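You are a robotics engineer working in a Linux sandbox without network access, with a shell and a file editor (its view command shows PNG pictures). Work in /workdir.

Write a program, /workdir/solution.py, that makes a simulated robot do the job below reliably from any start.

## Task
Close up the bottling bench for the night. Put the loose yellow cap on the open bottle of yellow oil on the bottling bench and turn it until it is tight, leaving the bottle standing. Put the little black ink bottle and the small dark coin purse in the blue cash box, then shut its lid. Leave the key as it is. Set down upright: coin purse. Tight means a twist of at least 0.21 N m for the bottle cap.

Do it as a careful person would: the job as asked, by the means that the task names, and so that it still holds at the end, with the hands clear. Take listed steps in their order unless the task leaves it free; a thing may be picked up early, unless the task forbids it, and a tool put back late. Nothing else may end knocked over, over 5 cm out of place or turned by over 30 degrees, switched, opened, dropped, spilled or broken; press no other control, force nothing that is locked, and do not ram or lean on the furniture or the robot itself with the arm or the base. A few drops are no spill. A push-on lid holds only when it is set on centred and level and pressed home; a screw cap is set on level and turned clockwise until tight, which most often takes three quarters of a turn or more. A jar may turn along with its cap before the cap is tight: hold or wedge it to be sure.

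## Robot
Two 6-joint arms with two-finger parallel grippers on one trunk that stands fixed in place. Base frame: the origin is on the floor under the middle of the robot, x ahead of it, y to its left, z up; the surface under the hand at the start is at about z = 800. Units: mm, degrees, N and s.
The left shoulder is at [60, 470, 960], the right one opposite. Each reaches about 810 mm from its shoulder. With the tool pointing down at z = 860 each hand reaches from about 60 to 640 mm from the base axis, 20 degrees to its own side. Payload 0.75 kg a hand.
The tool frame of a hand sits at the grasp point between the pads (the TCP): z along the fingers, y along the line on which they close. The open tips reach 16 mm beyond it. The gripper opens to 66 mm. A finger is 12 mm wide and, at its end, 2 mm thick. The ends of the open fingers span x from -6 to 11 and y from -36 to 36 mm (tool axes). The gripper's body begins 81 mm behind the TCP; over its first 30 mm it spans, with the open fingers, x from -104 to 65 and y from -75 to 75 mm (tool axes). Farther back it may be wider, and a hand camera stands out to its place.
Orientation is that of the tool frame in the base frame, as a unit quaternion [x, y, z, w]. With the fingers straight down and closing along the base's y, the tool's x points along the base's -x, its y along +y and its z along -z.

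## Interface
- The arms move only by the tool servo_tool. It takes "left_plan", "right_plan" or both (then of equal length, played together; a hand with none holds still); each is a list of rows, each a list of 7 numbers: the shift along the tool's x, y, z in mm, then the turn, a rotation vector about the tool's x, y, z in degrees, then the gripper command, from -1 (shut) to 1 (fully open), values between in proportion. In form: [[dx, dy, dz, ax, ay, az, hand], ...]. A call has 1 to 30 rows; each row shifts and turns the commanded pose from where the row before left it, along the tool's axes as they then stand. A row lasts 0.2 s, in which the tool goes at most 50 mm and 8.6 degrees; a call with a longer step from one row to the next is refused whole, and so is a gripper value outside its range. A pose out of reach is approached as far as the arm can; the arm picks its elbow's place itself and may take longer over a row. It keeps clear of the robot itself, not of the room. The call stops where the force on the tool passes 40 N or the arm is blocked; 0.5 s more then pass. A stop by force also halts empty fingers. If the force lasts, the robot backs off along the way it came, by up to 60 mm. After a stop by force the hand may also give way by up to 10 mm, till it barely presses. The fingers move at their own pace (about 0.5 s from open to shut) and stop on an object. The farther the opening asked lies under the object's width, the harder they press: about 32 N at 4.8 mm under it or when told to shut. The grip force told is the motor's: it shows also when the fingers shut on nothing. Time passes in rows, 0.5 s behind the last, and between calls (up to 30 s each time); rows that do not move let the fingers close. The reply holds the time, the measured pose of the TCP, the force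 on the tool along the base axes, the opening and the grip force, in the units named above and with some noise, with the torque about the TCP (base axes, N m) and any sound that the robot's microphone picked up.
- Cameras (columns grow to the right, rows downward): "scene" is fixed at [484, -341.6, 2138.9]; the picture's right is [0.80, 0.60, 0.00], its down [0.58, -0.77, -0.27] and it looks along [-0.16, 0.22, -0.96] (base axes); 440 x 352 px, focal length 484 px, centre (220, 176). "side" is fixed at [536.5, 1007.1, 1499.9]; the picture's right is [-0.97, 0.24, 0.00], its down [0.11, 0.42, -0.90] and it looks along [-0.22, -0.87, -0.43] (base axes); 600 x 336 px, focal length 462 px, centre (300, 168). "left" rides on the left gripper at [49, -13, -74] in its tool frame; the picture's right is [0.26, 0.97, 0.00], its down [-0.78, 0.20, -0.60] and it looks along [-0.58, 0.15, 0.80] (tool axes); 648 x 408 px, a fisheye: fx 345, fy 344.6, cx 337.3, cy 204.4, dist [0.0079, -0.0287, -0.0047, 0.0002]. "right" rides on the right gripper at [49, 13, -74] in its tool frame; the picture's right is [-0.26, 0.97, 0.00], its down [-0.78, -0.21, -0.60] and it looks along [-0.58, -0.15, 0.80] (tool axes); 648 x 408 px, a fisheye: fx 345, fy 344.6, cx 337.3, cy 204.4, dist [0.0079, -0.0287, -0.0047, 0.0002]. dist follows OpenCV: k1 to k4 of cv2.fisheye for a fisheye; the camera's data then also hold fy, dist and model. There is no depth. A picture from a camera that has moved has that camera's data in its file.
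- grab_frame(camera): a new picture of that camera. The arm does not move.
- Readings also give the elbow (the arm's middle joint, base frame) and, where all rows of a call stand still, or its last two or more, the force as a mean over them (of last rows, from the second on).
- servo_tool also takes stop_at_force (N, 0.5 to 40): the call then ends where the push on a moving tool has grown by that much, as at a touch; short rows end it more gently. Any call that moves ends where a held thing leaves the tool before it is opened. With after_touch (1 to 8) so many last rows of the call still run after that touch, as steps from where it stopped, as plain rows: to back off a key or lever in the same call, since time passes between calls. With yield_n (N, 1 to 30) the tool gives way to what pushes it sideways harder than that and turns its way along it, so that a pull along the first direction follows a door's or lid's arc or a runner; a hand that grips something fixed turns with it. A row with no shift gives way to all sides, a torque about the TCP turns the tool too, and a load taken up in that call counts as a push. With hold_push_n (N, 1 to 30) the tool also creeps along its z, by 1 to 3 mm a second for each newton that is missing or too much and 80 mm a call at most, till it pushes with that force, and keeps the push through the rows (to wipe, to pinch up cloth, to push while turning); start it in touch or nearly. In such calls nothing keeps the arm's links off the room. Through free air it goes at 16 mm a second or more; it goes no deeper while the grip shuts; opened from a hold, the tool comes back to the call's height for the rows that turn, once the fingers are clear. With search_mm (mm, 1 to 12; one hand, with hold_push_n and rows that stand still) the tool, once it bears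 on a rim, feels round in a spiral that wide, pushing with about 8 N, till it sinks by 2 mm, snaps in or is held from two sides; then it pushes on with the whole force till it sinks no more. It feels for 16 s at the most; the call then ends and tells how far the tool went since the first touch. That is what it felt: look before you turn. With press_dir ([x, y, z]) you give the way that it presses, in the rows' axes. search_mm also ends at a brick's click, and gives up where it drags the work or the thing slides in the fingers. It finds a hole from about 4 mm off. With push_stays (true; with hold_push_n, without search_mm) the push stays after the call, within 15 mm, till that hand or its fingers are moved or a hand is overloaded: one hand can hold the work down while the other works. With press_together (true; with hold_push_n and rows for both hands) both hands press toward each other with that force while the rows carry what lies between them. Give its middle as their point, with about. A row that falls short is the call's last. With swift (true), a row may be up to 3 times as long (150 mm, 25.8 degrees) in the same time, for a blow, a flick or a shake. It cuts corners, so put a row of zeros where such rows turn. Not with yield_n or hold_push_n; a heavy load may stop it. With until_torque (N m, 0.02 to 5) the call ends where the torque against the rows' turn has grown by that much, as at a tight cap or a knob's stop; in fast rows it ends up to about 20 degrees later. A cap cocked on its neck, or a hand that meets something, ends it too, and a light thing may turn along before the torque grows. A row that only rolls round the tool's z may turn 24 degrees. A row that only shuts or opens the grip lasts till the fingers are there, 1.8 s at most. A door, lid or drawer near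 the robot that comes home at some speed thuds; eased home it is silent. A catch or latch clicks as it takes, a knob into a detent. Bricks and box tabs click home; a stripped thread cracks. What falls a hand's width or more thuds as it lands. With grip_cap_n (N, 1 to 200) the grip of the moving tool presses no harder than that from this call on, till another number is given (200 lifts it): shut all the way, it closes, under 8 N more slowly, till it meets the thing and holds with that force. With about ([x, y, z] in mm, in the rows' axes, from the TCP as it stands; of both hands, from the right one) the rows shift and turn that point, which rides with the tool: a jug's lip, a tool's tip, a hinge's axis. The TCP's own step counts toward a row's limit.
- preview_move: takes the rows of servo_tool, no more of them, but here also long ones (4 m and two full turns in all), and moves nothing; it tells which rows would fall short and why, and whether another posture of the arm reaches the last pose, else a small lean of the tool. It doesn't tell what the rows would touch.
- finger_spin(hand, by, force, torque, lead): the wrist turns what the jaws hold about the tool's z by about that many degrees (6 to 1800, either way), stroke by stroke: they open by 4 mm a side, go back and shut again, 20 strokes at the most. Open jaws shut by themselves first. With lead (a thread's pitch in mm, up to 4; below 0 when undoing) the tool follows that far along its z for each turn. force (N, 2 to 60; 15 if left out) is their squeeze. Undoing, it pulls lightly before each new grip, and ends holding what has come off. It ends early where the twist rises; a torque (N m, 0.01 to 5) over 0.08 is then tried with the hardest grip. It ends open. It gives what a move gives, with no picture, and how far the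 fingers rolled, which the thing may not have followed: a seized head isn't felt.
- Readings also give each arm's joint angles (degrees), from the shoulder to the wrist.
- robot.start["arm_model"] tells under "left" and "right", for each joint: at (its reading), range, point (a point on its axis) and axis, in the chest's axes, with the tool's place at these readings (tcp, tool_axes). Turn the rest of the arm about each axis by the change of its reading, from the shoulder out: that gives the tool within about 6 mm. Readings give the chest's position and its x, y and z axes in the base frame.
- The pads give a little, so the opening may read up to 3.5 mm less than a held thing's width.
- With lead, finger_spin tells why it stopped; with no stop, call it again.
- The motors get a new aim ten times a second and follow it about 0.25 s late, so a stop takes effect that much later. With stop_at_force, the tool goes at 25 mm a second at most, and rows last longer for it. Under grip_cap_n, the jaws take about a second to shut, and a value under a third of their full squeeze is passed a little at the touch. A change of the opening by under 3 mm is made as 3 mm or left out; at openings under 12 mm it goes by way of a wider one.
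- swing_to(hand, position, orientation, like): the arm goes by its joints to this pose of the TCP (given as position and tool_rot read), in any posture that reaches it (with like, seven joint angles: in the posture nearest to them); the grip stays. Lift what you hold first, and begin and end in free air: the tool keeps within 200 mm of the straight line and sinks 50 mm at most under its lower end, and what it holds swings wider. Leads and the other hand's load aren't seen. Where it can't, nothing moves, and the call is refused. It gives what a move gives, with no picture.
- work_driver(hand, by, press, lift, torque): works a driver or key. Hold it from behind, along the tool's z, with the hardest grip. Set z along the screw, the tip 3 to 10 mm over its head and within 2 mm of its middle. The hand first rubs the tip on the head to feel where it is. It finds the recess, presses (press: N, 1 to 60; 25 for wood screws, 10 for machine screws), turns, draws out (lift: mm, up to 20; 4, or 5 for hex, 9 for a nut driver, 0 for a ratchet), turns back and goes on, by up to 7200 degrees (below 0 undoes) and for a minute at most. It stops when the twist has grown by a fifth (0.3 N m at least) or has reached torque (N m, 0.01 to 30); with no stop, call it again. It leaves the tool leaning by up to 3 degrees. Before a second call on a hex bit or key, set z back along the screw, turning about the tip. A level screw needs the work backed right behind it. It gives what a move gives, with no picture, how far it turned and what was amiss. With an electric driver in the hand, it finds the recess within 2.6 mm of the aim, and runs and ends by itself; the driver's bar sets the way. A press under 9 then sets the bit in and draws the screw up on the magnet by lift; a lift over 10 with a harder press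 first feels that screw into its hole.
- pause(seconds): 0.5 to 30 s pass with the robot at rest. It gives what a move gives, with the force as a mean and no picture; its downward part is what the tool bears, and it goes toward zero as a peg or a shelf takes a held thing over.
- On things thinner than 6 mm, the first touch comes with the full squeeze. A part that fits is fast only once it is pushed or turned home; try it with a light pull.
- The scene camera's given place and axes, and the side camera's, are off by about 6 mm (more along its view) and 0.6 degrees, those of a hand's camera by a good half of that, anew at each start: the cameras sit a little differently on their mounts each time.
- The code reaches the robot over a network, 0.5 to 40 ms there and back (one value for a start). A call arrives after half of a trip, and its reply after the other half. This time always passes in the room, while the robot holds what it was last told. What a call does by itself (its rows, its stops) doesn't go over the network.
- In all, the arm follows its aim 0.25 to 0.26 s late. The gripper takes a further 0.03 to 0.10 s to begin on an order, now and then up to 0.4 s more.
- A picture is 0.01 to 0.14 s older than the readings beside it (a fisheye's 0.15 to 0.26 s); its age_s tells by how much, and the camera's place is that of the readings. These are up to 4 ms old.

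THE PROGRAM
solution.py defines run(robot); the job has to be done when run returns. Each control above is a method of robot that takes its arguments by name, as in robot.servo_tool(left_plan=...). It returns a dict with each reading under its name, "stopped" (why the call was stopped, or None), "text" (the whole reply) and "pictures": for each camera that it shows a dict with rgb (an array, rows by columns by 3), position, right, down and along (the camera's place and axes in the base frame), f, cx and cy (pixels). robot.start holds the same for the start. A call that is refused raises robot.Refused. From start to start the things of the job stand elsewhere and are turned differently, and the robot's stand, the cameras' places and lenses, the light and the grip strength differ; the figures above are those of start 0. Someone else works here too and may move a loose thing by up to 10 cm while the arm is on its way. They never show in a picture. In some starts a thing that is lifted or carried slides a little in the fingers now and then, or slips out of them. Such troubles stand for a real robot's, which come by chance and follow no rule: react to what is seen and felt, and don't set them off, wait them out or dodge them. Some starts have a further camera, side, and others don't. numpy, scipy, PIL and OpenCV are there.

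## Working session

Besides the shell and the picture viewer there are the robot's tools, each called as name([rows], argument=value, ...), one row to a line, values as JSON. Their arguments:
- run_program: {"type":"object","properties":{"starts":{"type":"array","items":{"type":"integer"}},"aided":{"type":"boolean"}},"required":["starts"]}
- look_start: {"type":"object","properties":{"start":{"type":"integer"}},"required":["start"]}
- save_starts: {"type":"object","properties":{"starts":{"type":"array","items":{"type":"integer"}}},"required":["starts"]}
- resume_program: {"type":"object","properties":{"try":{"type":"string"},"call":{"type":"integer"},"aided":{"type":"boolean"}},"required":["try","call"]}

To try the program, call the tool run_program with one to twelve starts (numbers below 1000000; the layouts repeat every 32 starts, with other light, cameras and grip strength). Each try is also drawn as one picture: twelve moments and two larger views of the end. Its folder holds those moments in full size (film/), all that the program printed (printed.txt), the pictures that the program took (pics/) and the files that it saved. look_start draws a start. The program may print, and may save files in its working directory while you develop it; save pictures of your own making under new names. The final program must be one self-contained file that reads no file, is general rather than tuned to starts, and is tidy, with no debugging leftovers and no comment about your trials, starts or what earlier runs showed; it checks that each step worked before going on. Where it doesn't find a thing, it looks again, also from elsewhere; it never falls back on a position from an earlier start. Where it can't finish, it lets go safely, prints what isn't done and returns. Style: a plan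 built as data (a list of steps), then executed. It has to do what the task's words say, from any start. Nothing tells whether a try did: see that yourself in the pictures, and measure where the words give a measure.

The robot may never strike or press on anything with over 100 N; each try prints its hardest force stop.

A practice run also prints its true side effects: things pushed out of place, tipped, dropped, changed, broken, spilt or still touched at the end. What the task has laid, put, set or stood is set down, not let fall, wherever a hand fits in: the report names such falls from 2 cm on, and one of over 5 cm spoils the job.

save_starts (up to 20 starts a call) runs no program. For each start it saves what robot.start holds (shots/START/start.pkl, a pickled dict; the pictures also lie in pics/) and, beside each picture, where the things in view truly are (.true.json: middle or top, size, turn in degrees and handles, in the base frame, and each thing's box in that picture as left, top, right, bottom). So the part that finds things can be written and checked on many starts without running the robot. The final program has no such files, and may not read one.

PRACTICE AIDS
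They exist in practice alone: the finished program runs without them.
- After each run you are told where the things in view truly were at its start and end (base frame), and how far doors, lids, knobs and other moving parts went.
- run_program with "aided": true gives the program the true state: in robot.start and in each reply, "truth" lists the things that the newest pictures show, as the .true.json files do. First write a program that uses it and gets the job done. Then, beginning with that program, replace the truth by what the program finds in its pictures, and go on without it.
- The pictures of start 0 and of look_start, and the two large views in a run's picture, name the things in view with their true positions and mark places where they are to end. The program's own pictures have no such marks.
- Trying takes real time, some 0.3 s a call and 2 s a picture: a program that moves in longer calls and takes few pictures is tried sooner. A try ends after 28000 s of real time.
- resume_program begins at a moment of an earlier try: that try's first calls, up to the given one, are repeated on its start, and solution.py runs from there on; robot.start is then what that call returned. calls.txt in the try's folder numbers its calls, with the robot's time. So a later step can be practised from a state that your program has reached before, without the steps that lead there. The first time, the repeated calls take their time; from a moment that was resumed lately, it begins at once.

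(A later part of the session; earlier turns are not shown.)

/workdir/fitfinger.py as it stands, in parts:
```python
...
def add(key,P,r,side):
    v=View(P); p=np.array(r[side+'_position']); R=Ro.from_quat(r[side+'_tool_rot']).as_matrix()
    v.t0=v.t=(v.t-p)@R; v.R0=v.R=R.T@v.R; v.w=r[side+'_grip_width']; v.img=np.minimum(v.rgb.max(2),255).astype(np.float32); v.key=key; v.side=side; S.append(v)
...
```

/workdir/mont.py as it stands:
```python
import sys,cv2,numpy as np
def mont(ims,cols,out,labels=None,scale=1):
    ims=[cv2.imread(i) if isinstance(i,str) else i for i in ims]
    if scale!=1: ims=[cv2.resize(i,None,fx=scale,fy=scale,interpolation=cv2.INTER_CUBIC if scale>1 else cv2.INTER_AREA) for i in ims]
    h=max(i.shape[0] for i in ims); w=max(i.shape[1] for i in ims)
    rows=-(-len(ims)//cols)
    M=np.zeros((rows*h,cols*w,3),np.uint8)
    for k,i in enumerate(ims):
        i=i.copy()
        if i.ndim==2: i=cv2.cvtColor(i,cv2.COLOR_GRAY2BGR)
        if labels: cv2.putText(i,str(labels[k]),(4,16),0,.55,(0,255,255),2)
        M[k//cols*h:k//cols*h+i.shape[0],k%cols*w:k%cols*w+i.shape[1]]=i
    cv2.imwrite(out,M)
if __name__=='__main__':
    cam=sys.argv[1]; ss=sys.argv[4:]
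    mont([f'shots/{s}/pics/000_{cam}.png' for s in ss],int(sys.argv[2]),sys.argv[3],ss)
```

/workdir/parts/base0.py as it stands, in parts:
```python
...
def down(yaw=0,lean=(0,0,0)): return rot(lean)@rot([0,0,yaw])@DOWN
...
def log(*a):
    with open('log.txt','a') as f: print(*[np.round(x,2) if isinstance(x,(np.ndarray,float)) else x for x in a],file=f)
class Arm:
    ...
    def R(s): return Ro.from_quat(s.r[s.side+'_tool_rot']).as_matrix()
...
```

View /workdir/v/a.png

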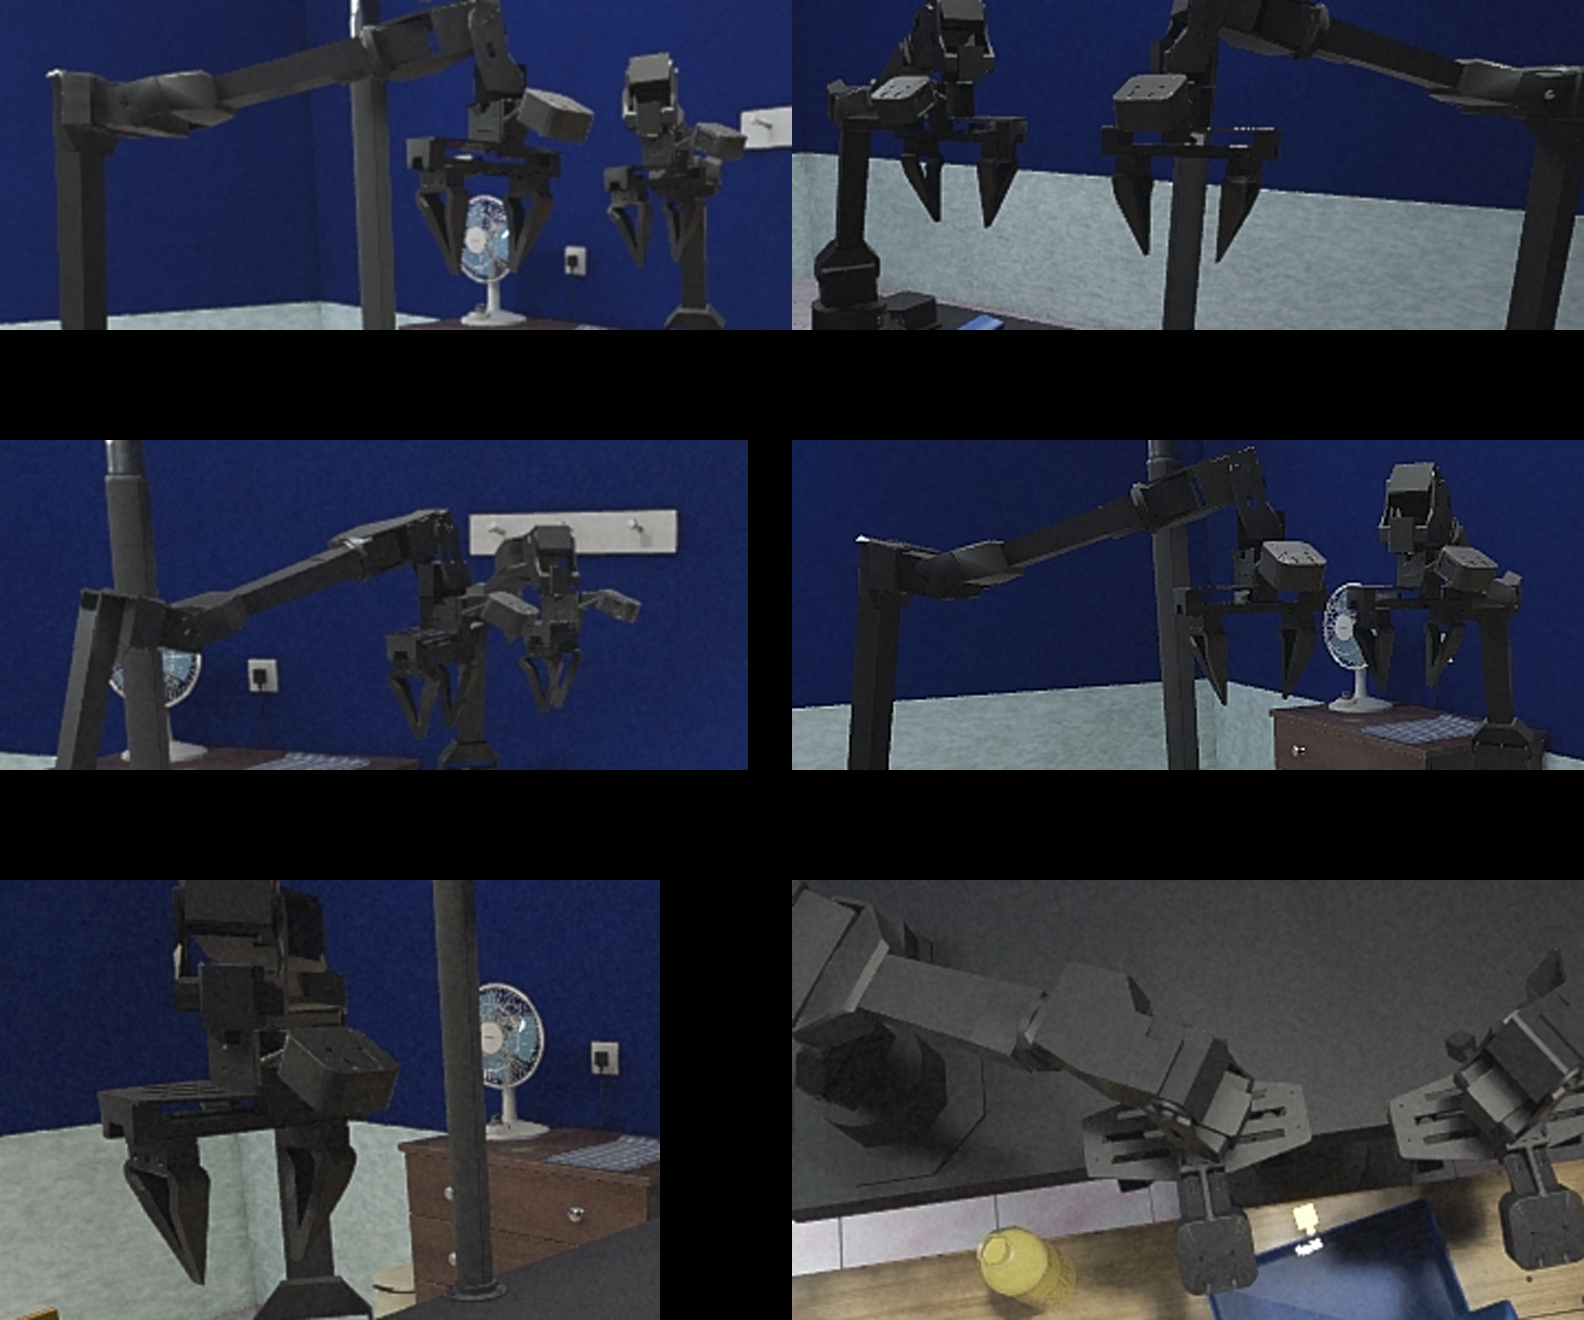

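```bash
cd /workdir; cat > parts/p0_head.py <<'E'
"""Close up the bottling bench: cap the oil bottle, stow the ink and the purse, shut the cash box.

Units are mm, degrees, N and N m, in the robot's base frame. The arms' readings are a few mm and
degrees off, so each arm first calibrates itself on the bench's wood grain. Things are then found by
fitting their outlines, moves are checked against a model of the bench, and every step is verified.
"""
import itertools
from collections import namedtuple

import cv2
import numpy as np
from scipy.sparse.csgraph import dijkstra
from scipy.spatial.transform import Rotation

BENCH_Z = 800.0
UP = np.array([0.0, 0.0, 1.0])


class Failed(Exception):
    """A step did not work; the message says what was seen or felt."""


# ---------------------------------------------------------------- geometry

def rot(vector):
    """Rotation matrix of a rotation vector."""
    return cv2.Rodrigues(np.radians(np.asarray(vector, float)))[0]


def rotvec(matrix):
    return Rotation.from_matrix(matrix).as_rotvec(degrees=True)


def norm(vectors):
    return np.linalg.norm(vectors, axis=-1)


def wrap(angle, period=360.0):
    return (angle + period / 2) % period - period / 2


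def bearing(vector):
    return np.degrees(np.arctan2(vector[1], vector[0]))


def towards(angle):
    """Level unit vector with this bearing."""
    return np.array([np.cos(np.radians(angle)), np.sin(np.radians(angle)), 0.0])


def tilt(matrix):
    """Angle between a frame's z and the vertical."""
    return np.degrees(np.arccos(np.clip(matrix[2, 2], -1, 1)))


def lattice(xs, ys, zs):
    return np.array(list(itertools.product(xs, ys, zs)), float)


def blur(image, sigma):
    return cv2.GaussianBlur(image, (0, 0), sigma)


E
cat > parts/p1_kin.py <<'E'
# ---------------------------------------------------------------- kinematics

class Chain:
    """One arm's kinematics, and the errors that part its readings from the truth."""

    JOINTS = [0, 1, 3, 4, 5, 6]
    # Errors: six joint offsets, sag of shoulder and elbow, shift of the base, shift and turn of the camera.
    OFFSET, SAG, BASE, MOUNT = slice(0, 6), slice(6, 8), slice(8, 11), slice(11, 17)
    SPREAD = np.array([1.5, 1.0, 1.5, 4.0, 3.0, 3.0, 0.5, 0.7, 3.0, 3.0, 3.0, 3.0, 3.0, 3.0, 0.4, 0.4, 0.4])

    def __init__(self, start, side):
        model = start["arm_model"][side]
        chest, axes = np.array(start["chest position"]), np.array(start["chest axes"])
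        self.limits = np.array(model["range"])[self.JOINTS]
        self.points = chest + np.array(model["point"])[self.JOINTS] @ axes
        self.axes = np.array(model["axis"])[self.JOINTS] @ axes
        self.tcp = chest + np.array(model["tcp"]) @ axes
        self.tool = rot(rotvec((np.array(model["tool_axes"]) @ axes).T))
        self.tcp, self.tool, self.axes, self.points = self.forward(-np.array(model["at"])[self.JOINTS])
        self.shoulder = self.points[1]
        upper, fore = self.points[2] - self.points[1], self.points[4] - self.points[2]
        self.lengths = norm(upper), norm(fore), norm(self.tcp - self.points[4])
        self.pitches = np.arctan2(upper[0], upper[2]), np.arctan2(fore[0], fore[2])
        self.signs = np.sign(self.axes[range(6), [2, 1, 1, 0, 1, 0]])
        self.error = np.zeros(len(self.SPREAD))

    def forward(self, joints):
        """Tool position and axes, and each joint's axis and point."""
        turn, shift, axes, points = np.eye(3), np.zeros(3), [], []
        for axis, point, angle in zip(self.axes, self.points, joints):
            axes.append(turn @ axis)
            points.append(turn @ point + shift)
            step = rot(axes[-1] * angle)
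            turn, shift = step @ turn, step @ (shift - points[-1]) + points[-1]
        return turn @ self.tcp + shift, turn @ self.tool, np.array(axes), np.array(points)

    def inverse(self, position, axes):
        """Elbow-up joint angles, the elbow's place, and the reach left over (negative if out of reach)."""
        upper, fore, hand = self.lengths
        wrist = position - hand * axes[:, 2] - self.shoulder
        spare = upper + fore - norm(wrist)
        span = np.clip(norm(wrist), 50.0, upper + fore - 0.01)
        heading, pitch = np.arctan2(wrist[1], wrist[0]), np.arctan2(norm(wrist[:2]), wrist[2])
        rise = pitch - np.arccos((upper ** 2 + span ** 2 - fore ** 2) / (2 * upper * span))
        fall = pitch + np.arccos((fore ** 2 + span ** 2 - upper ** 2) / (2 * fore * span))
        forearm = rot([0, 0, np.degrees(heading)]) @ rot([0, np.degrees(fall - self.pitches[1]), 0])
        rest = forearm.T @ axes @ self.tool.T
        joints = [heading, rise - self.pitches[0], fall - self.pitches[1] - rise + self.pitches[0],
                  np.arctan2(rest[1, 0], -rest[2, 0]), np.arccos(np.clip(rest[0, 0], -1, 1)),
                  np.arctan2(rest[0, 1], rest[0, 2])]
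        elbow = self.shoulder + upper * (np.sin(rise) * towards(np.degrees(heading)) + np.cos(rise) * UP)
        return np.degrees(joints) * self.signs, elbow, spare

    def loads(self, joints):
        """Measures of the arm's own weight about the shoulder and the elbow."""
        points = self.forward(joints)[3]
        out = norm(points[:, :2] - self.shoulder[:2]) / 1000
        out[2] *= np.sign((points[2] - self.shoulder)[:2] @ (points[4] - self.shoulder)[:2])
        weights = np.array([1.0, 1.0, 1.0, 1.5])
        return np.array([weights @ out[2:], weights @ (out[2:] - out[2])])

    def offsets(self, joints):
        offsets = self.error[self.OFFSET].copy()
        offsets[1:3] += self.error[self.SAG] * self.loads(joints)
        return offsets

    def true_tool(self, joints):
        """Where the tool is when the motors read these angles."""
        position, axes = self.forward(joints + self.offsets(joints))[:2]
        return position + self.error[self.BASE], axes

    def motor_angles(self, position, axes):
        """What the motors read when the tool truly is at this pose."""
        joints = self.inverse(position - self.error[self.BASE], axes)[0]
        return joints - self.offsets(joints)

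    def camera(self, view):
        """Modelled place and axes of the hand's camera, and their derivative by the errors."""
        position, tool, axes, points = self.forward(view.joints + self.offsets(view.joints))
        mount = self.error[self.MOUNT]
        place = position + tool @ (view.mount[0] + mount[:3])
        by_joint = np.vstack([np.radians(np.cross(axes, place - points)).T, axes.T])
        slope = np.hstack([by_joint, by_joint[:, 1:3] * self.loads(view.joints), np.eye(6, 3),
                           np.kron(np.eye(2), tool)])
        return place + self.error[self.BASE], tool @ rot(mount[3:]) @ view.mount[1], slope


E
cat > parts/p2_view.py <<'E'
# ---------------------------------------------------------------- pictures

# One finger in the tool frame, y counted from its pad: the three edges that the camera sees against
# the room, and two convex parts that hold all of it.
FINGER_EDGES = [((8.45, 4.2, 14.3), (13.8, 15.1, -11.7), 10), ((0.6, 0.0, 16.3), (6.0, 0.0, 16.3), 5),
                ((-14.45, 3.6, -19.7), (-2.1, 0.15, 14.3), 10)]
FINGER_PARTS = [np.vstack([lattice([-2, 8.5], [-0.3, 4], [16.6]), lattice([-21, 19], [3, 25], [-36])]),
                np.vstack([lattice([-17, 17], [2, 22], [-24]), lattice([-24, 24], [2, 36], [-42, -66])])]


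class View:
    """A picture with its camera, and its colours relative to the bench's wood."""

    def __init__(self, picture):
        self.place = np.array(picture["position"], float)
        self.axes = rot(rotvec(np.column_stack([picture["right"], picture["down"], picture["along"]])))
        self.focal = np.array([picture["f"], picture.get("fy", picture["f"])])
        self.centre = np.array([picture["cx"], picture["cy"]])
        self.fisheye = np.r_[1.0, picture["dist"]] if picture.get("model") == "fisheye" else None
        self.rgb = np.asarray(picture["rgb"], np.float32)
        self.free = np.ones(self.rgb.shape[:2], np.uint8)
        self.chain = self.joints = self.mount = self.opening = None
        self.texture = self.covered = self.flattened_at = None

        level = np.log(blur(self.rgb, 0.7) + 6)
        tones = np.dstack([level[..., 0] - level[..., 1], level[..., 2] - level[..., 1], level[..., 1]])
        woody = (abs(tones[..., 0] - 0.16) < 0.19) & (abs(tones[..., 1] + 0.31) < 0.19) & (tones[..., 2] > 4.4)
        wood = np.median(tones[woody], axis=0) if woody.mean() > 0.02 else np.float32([0.1, -0.26, 5.2])
        self.red, self.blue, self.bright = np.moveaxis(tones - wood, 2, 0)

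    def ride_on(self, chain, joints, position, axes, opening):
        """Note the hand that carries the camera, from its readings, and mask its fingers."""
        self.chain, self.joints, self.opening = chain, joints, opening
        self.mount = (self.place - position) @ axes, axes.T @ self.axes
        for part, side in itertools.product(FINGER_PARTS, (-1, 1)):
            self.hide(position + ((part + [0, opening / 2, 0]) * [1, side, 1]) @ axes.T)

    def project(self, points):
        seen = (points - self.place) @ self.axes
        if self.fisheye is None:
            return seen[..., :2] / np.maximum(seen[..., 2:], 1.0) * self.focal + self.centre
        radius = np.hypot(seen[..., 0], seen[..., 1]) + 1e-9
        angle = np.minimum(np.arctan2(radius, seen[..., 2]), 1.45)
        bent = angle * np.polyval(self.fisheye[::-1], angle * angle)
        return seen[..., :2] * (bent / radius)[..., None] * self.focal + self.centre

    def point_at(self, pixel, height):
        """Where a pixel's ray meets a level plane; None if it does not go down."""
        flat = (np.asarray(pixel) - self.centre) / self.focal
        if self.fisheye is not None:
            angle = bent = norm(flat) + 1e-9
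            for _ in range(6):
                angle = min(bent / np.polyval(self.fisheye[::-1], angle * angle), 1.45)
            flat = flat * np.tan(angle) / bent
        ray = self.axes @ np.r_[flat, 1.0]
        return self.place + ray * (height - self.place[2]) / ray[2] if ray[2] < -0.1 else None

    def hull(self, points):
        """Indices, in order, of the points that outline a convex body."""
        rays = points - self.place
        ahead = rays.mean(0) / norm(rays.mean(0))
        right = np.cross(self.axes[:, 1], ahead)
        flat = rays @ np.column_stack([right, np.cross(ahead, right)]) / np.maximum(rays @ ahead, 1.0)[:, None]
        return cv2.convexHull(np.float32(flat * 1000), returnPoints=False).ravel()

    def polygon(self, points):
        """Outline of a convex body, in pixels."""
        corners = points[self.hull(points)]
        dense = np.linspace(corners, np.roll(corners, -1, axis=0), 8, endpoint=False, axis=1)
        return np.float32(np.clip(self.project(dense.reshape(-1, 3)), -4000, 4000))

    def silhouette(self, parts):
        mask = np.zeros_like(self.free)
        for part in parts:
            cv2.fillPoly(mask, [np.int32(self.polygon(part) * 16)], 1, shift=4)
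        return mask

    def hide(self, part):
        """Leave out the pixels behind a convex body, with a margin."""
        self.free = self.free * (1 - cv2.dilate(self.silhouette([part]), np.ones((9, 9), np.uint8)))

    def is_free(self, pixels):
        return cv2.remap(self.free, np.float32(pixels)[None], None, cv2.INTER_NEAREST)[0] > 0


def find_edges(image, pixels, normals, reach):
    """Along each normal, the offset and size of the image's steepest rise."""
    steps = np.arange(-reach - 1.5, reach + 1.6, 0.5)
    spots = np.float32(pixels[:, None] + normals[:, None] * steps[:, None])
    values = cv2.remap(image, spots, None, cv2.INTER_LINEAR, borderMode=cv2.BORDER_REPLICATE)
    rise = cv2.GaussianBlur(values[:, 4:] - values[:, :-4], (5, 1), 1)
    best = rise[:, 1:-1].argmax(1) + 1
    before, peak, after = (rise[np.arange(len(best)), best + k] for k in (-1, 0, 1))
    fine = np.clip((before - after) / np.minimum(2 * (before - 2 * peak + after), -1e-9), -1, 1)
    return steps[2:-2][best] + 0.5 * fine, peak


def edge_normals(view, points, tangents):
    """Pixels of outline points, and the outline's outward normals there."""
    pixels = view.project(points)
    along = view.project(points + 0.1 * tangents / norm(tangents)[:, None]) - pixels
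    return pixels, along[:, ::-1] * [1, -1] / (norm(along)[:, None] + 1e-12)


def robust_fit(misfit, values, spread, scale, rounds=3):
    """Gauss-Newton on a misfit in pixels, with outliers played down and the values held near zero."""
    for _ in range(rounds):
        errors = misfit(values)
        slope = np.array([misfit(values + step) - errors for step in np.eye(len(values)) * 0.01]).T / 0.01
        weights = 1 / (1 + (errors / scale) ** 2) ** 2 / (0.25 + 0.1 * scale ** 2)
        certainty = slope.T @ (slope * weights[:, None])
        values = values - np.linalg.solve(certainty + np.diag(spread ** -2.0),
                                          slope.T @ (errors * weights) + values / spread ** 2)
    return values, certainty


def fit_mount(views):
    """Shift and turn of a hand's camera on its mount, from the open fingers' edges, with their certainty."""
    view = views[0]
    saved = view.place, view.axes
    image = np.mean([each.rgb.max(2) for each in views], axis=0, dtype=np.float32)
    points, tangents = [], []
    for (first, last, count), side in itertools.product(FINGER_EDGES, (-1, 1)):
        points += list((np.linspace(first, last, count) + [0, view.opening / 2, 0]) * [1, side, 1])
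        tangents += [np.subtract(last, first) * [side, 1, side]] * count
    points, tangents = np.array(points), np.array(tangents)

    def seen_with(mount):
        view.place, view.axes = view.mount[0] + mount[:3], rot(mount[3:]) @ view.mount[1]
        return view.project(points)

    mount = np.zeros(6)
    for reach in (30, 20, 10, 5, 3):
        seen_with(mount)
        pixels, normals = edge_normals(view, points, tangents)
        found = pixels + normals * find_edges(image, pixels, normals, reach)[0][:, None]
        mount, certainty = robust_fit(lambda guess: ((seen_with(guess) - found) * normals).sum(1), mount,
                                      Chain.SPREAD[Chain.MOUNT], reach / 2)
    view.place, view.axes = saved
    return mount, np.linalg.inv(np.linalg.inv(certainty + 1e-4 * np.eye(6)) + np.diag([0.15] * 3 + [0.01] * 3))


E
cat > parts/p3_map.py <<'E'
# ---------------------------------------------------------------- self-calibration

Link = namedtuple("Link", "first second rays_first rays_second weights")


class BenchMap:
    """Ties pictures together by the bench's wood, and solves for the cameras and the arms' errors."""

    CELL = 1.5
    VIEW_SPREAD = np.array([0.6, 0.6, 0.6, 0.1, 0.1, 0.1])
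    SCENE_SPREAD = np.array([5.0, 5.0, 9.0, 0.45, 0.45, 0.45])

    def __init__(self, scene, chains):
        xs, ys = np.arange(200, 950, self.CELL), np.arange(-750, 750, self.CELL)
        self.grid = np.float32(np.dstack([*np.meshgrid(xs, ys, indexing="ij"), np.full((len(xs), len(ys)), BENCH_Z)]))
        self.scene, self.scene_given = scene, (scene.place, scene.axes)
        self.chains, self.mounts = chains, {}
        self.views, self.links = [scene], []
        self.flatten(scene)

    def wood(self, view):
        mask = ((abs(view.red) < 0.13) & (abs(view.blue + 0.12) < 0.3) & (view.blue + 3 * view.red > -0.2)
                & (view.bright > -0.85))
        mask = cv2.morphologyEx(np.uint8(mask), cv2.MORPH_CLOSE, np.ones((5, 5), np.uint8))
        return cv2.morphologyEx(mask, cv2.MORPH_OPEN, np.ones((7, 7), np.uint8)) * view.free

    def pixels(self, view):
        """Where each cell of the bench lies in a picture."""
        coarse = cv2.resize(self.grid, None, fx=0.5, fy=0.5, interpolation=cv2.INTER_AREA)
        return cv2.resize(np.float32(view.project(coarse)), self.grid.shape[1::-1], interpolation=cv2.INTER_LINEAR)

    def flatten(self, view):
        """Draw the fine pattern of the wood from above, with the long grain toned down."""
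        pixels, height = self.pixels(view), view.place[2] - BENCH_Z
        rim = np.ones((5, 5) if view.chain is None else (9, 9), np.uint8)
        mask = cv2.remap(cv2.erode(self.wood(view), rim, borderValue=0), pixels, None, cv2.INTER_NEAREST)
        mask = np.float32(mask * (norm(self.grid[..., :2] - np.float32(view.place[:2])) < 1.7 * height))
        grey = blur(np.log(view.rgb @ np.float32([0.25, 0.35, 0.4]) + 8), 0.35 * self.CELL * view.focal[0] / height)
        grey = cv2.remap(grey, pixels, None, cv2.INTER_LINEAR)

        def smooth(image, across, along):
            both = cv2.GaussianBlur(np.dstack([image * mask, mask]), (0, 0), sigmaX=along, sigmaY=across)
            return both[..., 0] / (both[..., 1] + 1e-4)

        fine = np.tanh((smooth(grey, 0.9, 1.3) - smooth(grey, 3.5, 3.5)) / 0.05)
        view.texture = np.tanh(3 * (fine - 0.75 * smooth(fine, 0.1, 7.0))) * mask
        view.covered, view.flattened_at = mask, (view.place, view.axes)

    def match(self, first, second, reach, half):
        """Patches of wood that both pictures show, each weighted by how sharply it matches."""
        span = int(np.ceil(reach / self.CELL))
        edge, found = half + span, []
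        shared = cv2.blur(first.covered * second.covered, (2 * half + 1, 2 * half + 1))
        for i, j in itertools.product(*(range(edge, size - edge, 20) for size in shared.shape)):
            if shared[i, j] < 0.5:
                continue
            inner = np.s_[i - half:i + half + 1, j - half:j + half + 1]
            patch, window = first.texture[inner], second.texture[i - edge:i + edge + 1, j - edge:j + edge + 1]
            energy = np.maximum(cv2.matchTemplate(window ** 2, first.covered[inner], cv2.TM_CCORR), 0)
            score = cv2.matchTemplate(window, patch, cv2.TM_CCORR) / np.sqrt((energy + 1) * ((patch ** 2).sum() + 1))
            k, m = np.unravel_index(score.argmax(), score.shape)
            if score[k, m] < 0.4 or not (0 < k < 2 * span and 0 < m < 2 * span):
                continue
            top = np.float64(score[k - 1:k + 2, m - 1:m + 2])
            cross = (top[0, 2] + top[2, 0] - top[0, 0] - top[2, 2]) / 4
            bend = np.array([[2 * top[1, 1] - top[0, 1] - top[2, 1], cross],
                             [cross, 2 * top[1, 1] - top[1, 0] - top[1, 2]]])
            sharpness, directions = np.linalg.eigh(bend)
            if sharpness[0] < 0.004:
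                continue
            fine = np.linalg.solve(bend, [top[2, 1] - top[0, 1], top[1, 2] - top[1, 0]]) / 2
            shift = np.r_[(np.array([k, m]) - span + np.clip(fine, -1, 1)) * self.CELL, 0]
            found.append(((self.grid[i, j] - first.flattened_at[0]) @ first.flattened_at[1],
                          (self.grid[i, j] + shift - second.flattened_at[0]) @ second.flattened_at[1],
                          (directions * np.sqrt(sharpness / 0.2)).T / (0.25 + 0.8 * (1 - top[1, 1]))))
        return [Link(first, second, *map(np.array, zip(*found)))] if len(found) >= 4 else []

    @staticmethod
    def misfit(link):
        """Weighted gaps on the bench between a link's matched rays, and their derivative by the two poses."""
        spots, slopes = [], []
        for view, rays, sign in ((link.first, link.rays_first, 1), (link.second, link.rays_second, -1)):
            rays = rays @ view.axes.T
            rays = rays * (BENCH_Z - view.place[2]) / rays[:, 2:]
            by_shift = np.concatenate([np.tile(np.eye(2), (len(rays), 1, 1)), -rays[:, :2, None] / rays[:, 2:, None]], 2)
            spots.append((view.place + rays)[:, :2])
            slopes += [sign * by_shift, sign * np.radians(np.cross(rays[:, None], by_shift))]
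        gaps, slope = spots[0] - spots[1], np.concatenate(slopes, 2)
        # Gaps count relative to the cameras' height, or shrinking the whole map would pass for a better fit.
        slope[:, :, [2, 8]] -= gaps[..., None] / (link.first.place[2] + link.second.place[2] - 2 * BENCH_Z)
        return (link.weights @ gaps[..., None])[..., 0], link.weights @ slope

    def adjust(self, views, chains, links, scales):
        """Move these views and arms' errors to fit the links; outliers are cut ever finer by the scales."""
        sizes = [6] * len(views) + [len(Chain.SPREAD)] * len(chains)
        slots = dict(zip(views + chains, np.split(np.arange(sum(sizes)), np.cumsum(sizes))))
        for scale in scales:
            normal, pull = np.zeros((sum(sizes), sum(sizes))), np.zeros(sum(sizes))

            def add(errors, *blocks):
                blocks = [(slots[owner], slope) for owner, slope in blocks if owner in slots]
                index, slope = np.concatenate([b[0] for b in blocks]), np.hstack([b[1] for b in blocks])
                normal[np.ix_(index, index)] += slope.T @ slope
                pull[index] += slope.T @ errors

            for chain in chains:
                add(chain.error / Chain.SPREAD, (chain, np.diag(1 / Chain.SPREAD)))
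                if chain in self.mounts:
                    mount, certainty = self.mounts[chain]
                    root = np.linalg.cholesky(certainty).T
                    add(root @ (chain.error[Chain.MOUNT] - mount), (chain, root @ np.eye(len(chain.error))[Chain.MOUNT]))
            for view in views:
                if view.chain is None:
                    (place, axes), slope, spread = self.scene_given, np.eye(6), self.SCENE_SPREAD
                else:
                    (place, axes, slope), spread = view.chain.camera(view), self.VIEW_SPREAD
                add(np.r_[view.place - place, rotvec(view.axes @ axes.T)] / spread,
                    (view, np.diag(1 / spread)), (view.chain, -slope / spread[:, None]))
            for link in links:
                gaps, slope = self.misfit(link)
                trust = 1 / (1 + (gaps ** 2).sum(1) / scale ** 2)
                slope = (slope * trust[:, None, None]).reshape(-1, 12)
                add((gaps * trust[:, None]).ravel(), (link.first, slope[:, :6]), (link.second, slope[:, 6:]))
            step = -np.linalg.solve(normal, pull)
            for view in views:
                view.place, view.axes = view.place + step[slots[view][:3]], rot(step[slots[view][3:]]) @ view.axes
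            for chain in chains:
                chain.error = chain.error + step[slots[chain]]

    def neighbours(self, view, count):
        others = [other for other in self.views if other is not view]
        return sorted(others, key=lambda other: -(other.covered[::4, ::4] * view.covered[::4, ::4]).sum())[:count]

    def agreement(self, links):
        """How many of the links' patches agree with the poses, and what share of all that is."""
        good = np.concatenate([norm(self.misfit(link)[0]) < 2.5 for link in links] + [[False]])
        return good.sum(), good.mean()

    def calibrate(self, views):
        """Take in one arm's pictures from a round over the bench; tells whether they agree."""
        chain, earlier = views[0].chain, self.links
        self.views += views
        for reach, half, scales in ((54, 26, (60, 40, 25, 15, 10, 6, 4)), (18, 20, (20, 12, 8, 5, 3, 2)),
                                    (6, 16, (5, 3, 2, 1.5)), (4.5, 16, (2, 1.5, 1.5))):
            for view in [self.scene] + views:
                self.flatten(view)
            pairs = {frozenset((view, other)): (view, other)
                     for view in views for other in self.neighbours(view, 3) + [self.scene]}
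            links = [link for pair in pairs.values() for link in self.match(*pair, reach, half)]
            self.links = earlier + links
            self.adjust(self.views, self.chains, self.links, scales)
        count, share = self.agreement(links)
        return count > 150 and share > 0.6 and (abs(chain.error) < 5 * Chain.SPREAD).all()

    def locate(self, view, learn):
        """Refine one picture's pose on the wood; with learn, keep it and refine its arm's errors too."""
        self.flatten(view)
        links = [link for other in self.neighbours(view, 3) for link in self.match(view, other, 7.5, 16)]
        modelled = view.place, view.axes
        self.adjust([view], [], links, (8, 4, 2, 1.5))
        count, share = self.agreement(links)
        if count < 20 or share < 0.5:
            view.place, view.axes = modelled
        elif learn and len(self.views) < 40:
            self.views, self.links = self.views + [view], self.links + links
            self.adjust(self.views, self.chains, self.links, (1.5, 1.5))


E
cat > tcal.py <<'E'
import sys,pickle,time
exec(''.join(open(f'parts/{p}.py').read() for p in('p0_head','p1_kin','p2_view','p3_map')))
from mont import mont
np.set_printoptions(precision=2,suppress=True,linewidth=200)
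def mk(l,ch):
    s=l['cam'];r=l['r'];v=View(l['pic']); p=np.array(r[s+'_position']); R=Rotation.from_quat(r[s+'_tool_rot']).as_matrix()
    q=np.array(r[s+'_joint angles'])[Chain.JOINTS]; v.dq=ch.inverse(p,R)[0]-q
    v.ride_on(ch,q,p,R,r[s+'_grip_width']); v.place,v.axes,_=ch.camera(v); return v
def load(run,verbose=False):
    D=pickle.load(open(run+'/data.pkl','rb')); ch={s:Chain(D['start'],s) for s in('right','left')}
    M=BenchMap(View(D['log'][0]['pic']),list(ch.values())); allv=[]
    for s in ch:
        t0=time.time(); L=[l for l in D['log'] if l['cam']==s]; use=[0,2,5,7,8,10]
        V=[mk(L[i],ch[s]) for i in use]; M.mounts[ch[s]]=fit_mount(V); ok=M.calibrate(V); allv+=V
        if verbose: print(run,s,ok,M.agreement(M.links),ch[s].error,M.mounts[ch[s]][0],round(time.time()-t0,1),V[0].dq)
        E=[]
        for i in (1,3,6,11,13,14,15,16,18):
            v=mk(L[i],ch[s]); p,R=v.place,v.axes; M.locate(v,False); E.append(np.r_[v.place-p,rotvec(v.axes@R.T)]); allv.append(v)
        if verbose: print('   rms',np.sqrt(np.mean(np.square(E),0)),'low',E[-2],'zero',sum(norm(e)<1e-6 for e in E),round(time.time()-t0,1))
    return D,M,allv
if __name__=='__main__':
    for run in sys.argv[1:]: D,M,V=load(run,True)
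    mont([np.uint8(v.rgb[...,::-1]*.7+(1-v.free[...,None])*[0,0,60]+M.wood(v)[...,None]*[0,50,0]) for v in (V[1],V[14],V[16],V[-1])],2,'v/a.png')
E
python3 tcal.py runs/004_start3 runs/004_start15 runs/004_start14
```

```text
runs/004_start3 right True (np.int64(1458), np.float64(0.9560655737704918)) [ 0.03 -0.13 -0.01 -0.49  0.21 -0.38 -0.04  0.12  1.53 -0.38  0.89 -5.9   3.48  0.76  0.43  0.25  0.03] [-5.59  3.05  0.79  0.21  0.07 -0.05] 8.6 [  0.03  -0.04   0.06   9.62  -0.13 -12.24]
   rms [0.46 0.65 0.61 0.09 0.08 0.07] low [-0.77 -0.54 -0.86 -0.08 -0.05 -0.05] zero 0 13.0
runs/004_start3 left True (np.int64(2780), np.float64(0.957630037891836)) [ 1.39  0.28 -0.18 -4.65  0.76  0.58 -0.04  0.14  0.93 -2.68  0.88  0.74  1.72  2.5   0.27  0.28 -0.48] [ 0.71  1.6   2.61  0.31  0.23 -0.51] 8.6 [ -0.06  -0.05   0.11 -10.83  -0.07 -11.3 ]
   rms [0.53 0.8  0.74 0.06 0.1  0.09] low [ 0.51  0.8  -0.18  0.04  0.04  0.06] zero 0 12.0
runs/004_start15 right True (np.int64(1529), np.float64(0.9328859060402684)) [-0.5  -0.27  0.21  0.25 -0.63  1.53  0.04  0.15  0.53 -0.16  0.62 -0.32  0.41 -1.09  0.28  0.05 -0.22] [-0.19  0.04 -1.06  0.22 -0.04 -0.28] 7.5 [ -0.02  -0.01   0.   -10.97  -0.13  -7.77]
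   rms [0.23 0.46 0.3  0.06 0.1  0.05] low [ 0.23 -0.01 -0.3   0.05  0.09 -0.08] zero 0 11.4
runs/004_start15 left True (np.int64(3160), np.float64(0.9500901984365604)) [ 0.15  0.03 -0.29 -1.15  2.33 -3.83 -0.02  0.04  2.41 -0.03 -0.23 -1.15 -0.53 -3.01  0.21  0.13 -0.23] [-1.17 -1.06 -2.97  0.14  0.06 -0.31] 9.2 [ 0.09  0.06 -0.11 -9.69 -0.04 -6.95]
   rms [0.5  0.43 0.49 0.06 0.05 0.06] low [-1.07  0.22 -0.9  -0.01  0.02 -0.11] zero 0 13.2
runs/004_start14 right True (np.int64(1380), np.float64(0.9563409563409564)) [-0.05  0.23 -0.55  1.64  1.12 -1.57 -0.   -0.07  0.02  0.93  1.42  1.   -0.79 -1.17  0.31 -0.39 -0.38] [ 1.14 -1.04 -1.17  0.35 -0.38 -0.4 ] 7.5 [ -0.03   0.03  -0.02   8.9   -0.04 -11.44]
   rms [0.46 0.21 0.53 0.06 0.06 0.06] low [ 0.88 -0.02 -1.35 -0.06  0.02  0.06] zero 0 10.7
runs/004_start14 left True (np.int64(3028), np.float64(0.9579247073710851)) [-1.58 -0.09 -0.27  4.33  0.29  0.29 -0.04  0.16 -1.72  4.33  0.13  0.48  0.55  3.42  0.09 -0.19 -0.23] [ 0.11  0.55  3.35  0.25 -0.05 -0.17] 7.5 [ -0.04  -0.04  -0.02 -10.67  -0.05 -11.06]
   rms [0.54 0.56 0.58 0.07 0.08 0.09] low [-0.66 -0.88 -0.4  -0.06 -0.07 -0.11] zero 0 10.8
```

View /workdir/v/a.png

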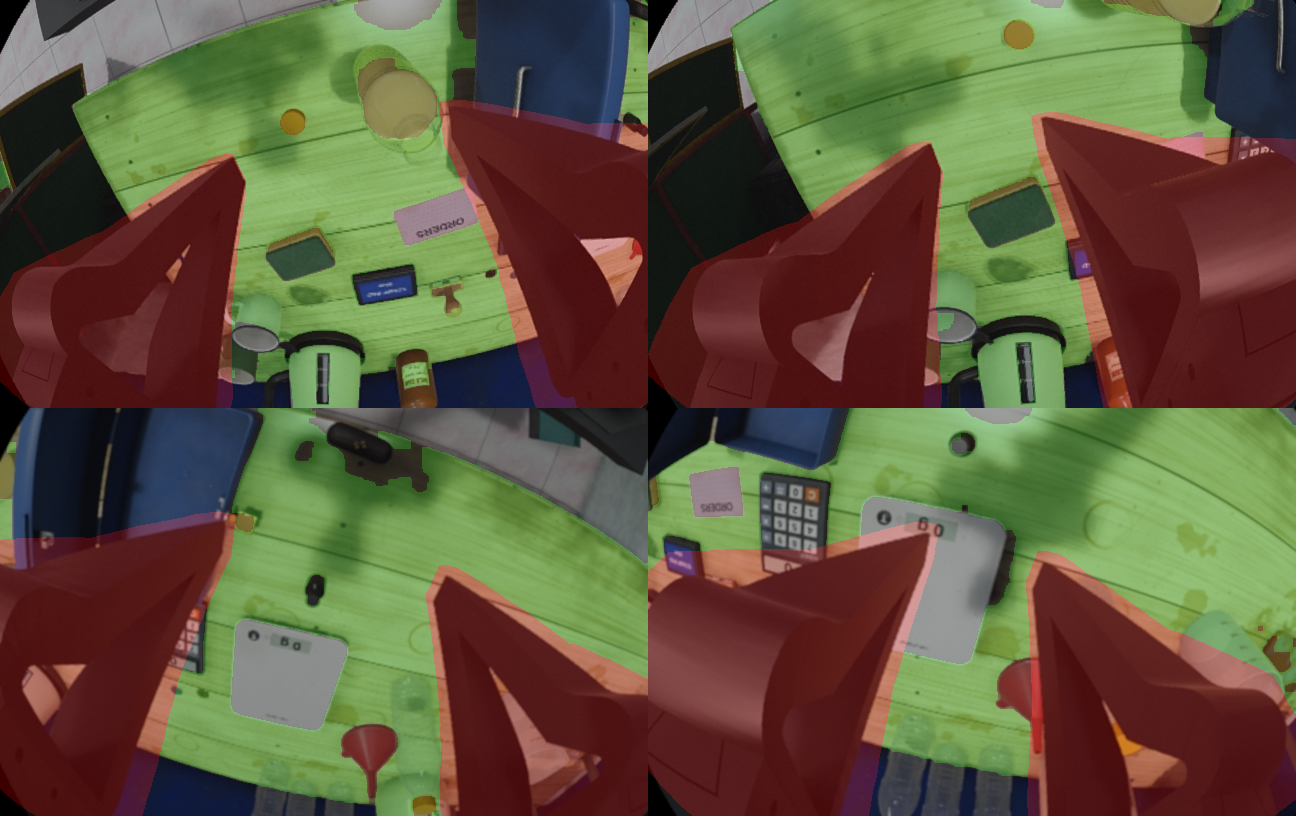

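```bash
cd /workdir; python3 - <<'E'
from tcal import *
D=pickle.load(open('runs/004_start3/data.pkl','rb'))
for s in('right','left'):
    ch=Chain(D['start'],s); print(ch.axes,ch.points,ch.tcp,ch.tool,ch.lengths,ch.signs)
    for l in [l for l in D['log'] if l['cam']==s][:8:3]:
        r=l['r']; q=np.array(r[s+'_joint angles'])[Chain.JOINTS]; p,R=ch.forward(q)[:2]
        print(q,ch.inverse(p,R)[0],ch.inverse(np.array(r[s+'_position']),Rotation.from_quat(r[s+'_tool_rot']).as_matrix()),r[s+'_elbow'],mk(l,ch).dq)
E
```

```text
[[ 0.  0.  1.]
 [-0.  1.  0.]
 [-0.  1. -0.]
 [ 0. -0.  1.]
 [ 0.  1.  0.]
 [-0. -0.  1.]] [[  60.1  -470.    912.1 ]
 [  60.1  -470.    960.1 ]
 [ 119.67 -470.02 1260.12]
 [ 119.74 -470.   1460.16]
 [ 119.66 -469.94 1560.1 ]
 [ 119.63 -469.94 1664.91]] [ 119.5  -470.03 1759.92] [[ 1. -0. -0.]
 [ 0.  1. -0.]
 [ 0.  0.  1.]] (np.float64(305.87445136853137), np.float64(299.9813494273601), np.float64(199.81642557856338)) [ 1.  1.  1.  1.  1. -1.]
[  9.6 -14.3  88.1   0.5 106.7   9.9] [  9.6  -14.31  88.1   10.18 106.54  -2.44] (array([  9.63, -14.34,  88.16,  10.12, 106.57,  -2.34]), array([  43.75, -472.77, 1265.52]), np.float64(131.46824133378414)) [43.9, -473.0, 1264.9] [  0.03  -0.04   0.06   9.62  -0.13 -12.24]
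[ 34.7  17.2  57.    0.3 105.5  34.8] [ 34.7   17.18  57.02  35.75 102.85  -8.74] (array([ 34.81,  17.29,  56.9 ,  35.79, 102.88,  -8.82]), array([ 180.01, -386.64, 1228.86]), np.float64(47.473314951105635)) [179.9, -387.2, 1229.1] [  0.11   0.09  -0.1   35.49  -2.62 -43.62]
[ 22.    8.4  71.2   0.6 101.6 -17.3] [ 22.     8.4   71.2  -17.75 100.89   4.07] (array([ 22.04,   8.4 ,  71.24, -17.76, 100.97,   4.01]), array([ 155.35, -431.44, 1248.2 ]), np.float64(81.17697151050879)) [155.1, -431.1, 1247.9] [  0.04   0.     0.04 -18.36  -0.63  21.31]
[[ 0.  0. -1.]
 [ 0.  1.  0.]
 [ 0.  1.  0.]
 [ 0.  0. -1.]
 [ 0.  1.  0.]
 [ 0.  0. -1.]] [[  60.1   470.    912.  ]
 [  60.1   470.    960.1 ]
 [ 119.64  470.05 1260.07]
 [ 119.56  469.99 1460.14]
 [ 119.6   469.98 1560.11]
 [ 119.66  469.96 1664.81]] [ 119.57  469.91 1759.82] [[ 1.  0. -0.]
 [-0.  1. -0.]
 [ 0.  0.  1.]] (np.float64(305.81793603384347), np.float64(300.0392307591528), np.float64(199.7170255141997)) [-1.  1.  1.  1.  1.  1.]
[  9.2 -14.4  88.    1.1 106.7   9.6] [  9.22 -14.43  88.02  -9.71 106.65  -1.74] (array([  9.14, -14.45,  88.11,  -9.73, 106.63,  -1.7 ]), array([  43.13,  472.73, 1265.43]), np.float64(131.28319390729501)) [43.0, 473.1, 1264.9] [ -0.06  -0.05   0.11 -10.83  -0.07 -11.3 ]
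[ 34.6  17.5  56.2   0.6 106.1  34.9] [ 34.61  17.47  56.24 -35.88 103.49  -8.87] (array([ 34.61,  17.51,  56.25, -35.92, 103.44,  -8.87]), array([ 181.11,  386.5 , 1228.26]), np.float64(46.15111443806347)) [181.0, 386.0, 1228.1] [  0.01   0.01   0.05 -36.52  -2.66 -43.77]
[ 22.    8.2  71.6   0.8 101.3 -17.6] [ 22.01   8.17  71.64  18.07 100.51   4.22] (array([ 22.04,   8.21,  71.65,  17.95, 100.51,   4.25]), array([ 154.44,  431.81, 1248.48]), np.float64(82.24921458512222)) [154.0, 432.0, 1247.8] [ 0.04  0.01  0.05 17.15 -0.79 21.85]
```

```bash
cd /workdir; python3 - <<'E'
s=open('parts/p1_kin.py').read()
s=s.replace("[2, 1, 1, 0, 1, 0]","[2, 1, 1, 2, 1, 2]")
s=s.replace("""np.arctan2(rest[1, 0], -rest[2, 0]), np.arccos(np.clip(rest[0, 0], -1, 1)),
                  np.arctan2(rest[0, 1], rest[0, 2])]""","""np.arctan2(rest[1, 2], rest[0, 2]), np.arccos(np.clip(rest[2, 2], -1, 1)),
                  np.arctan2(rest[2, 1], -rest[2, 0])]""")
open('parts/p1_kin.py','w').write(s)
E
cat > tshape.py <<'E'
from tcal import *
import os
def cached(run):
    f=run+'/views.pkl'
    if not os.path.exists(f):
        D,M,V=load(run)
        for v in V+[M.scene]: v.texture=v.covered=None
        pickle.dump((D['start']['truth'],M.scene,V),open(f,'wb'))
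    return pickle.load(open(f,'rb'))
if __name__=='__main__':
    ims=[]
    for run in ('runs/004_start3','runs/004_start14','runs/004_start15'):
        T,sc,V=cached(run)
        for name,h in(('ink bottle',40),('coin purse',60),('oil bottle',110)):
            c=np.array([t for t in T if t['name']==name][0]['centre'])
            C=[v for v in V if v.is_free(v.project(c+np.array([[0,0,-h/2],[0,0,0],[0,0,h/2]]))).all()]
            C.sort(key=lambda v:norm(v.place-c))
            for v in C[:2]:
                u=v.project(c); r=int(h*345/norm(v.place-c)*1.2)
                ims.append(cv2.resize(np.uint8((cv2.getRectSubPix(v.rgb,(2*r,2*r),tuple(u))[...,::-1]/255)**(.7 if h<100 else 1.3)*255),(300,300),interpolation=cv2.INTER_CUBIC))
    mont(ims,6,'v/a.png')
E
python3 tshape.py
```

```text
(no output)
```

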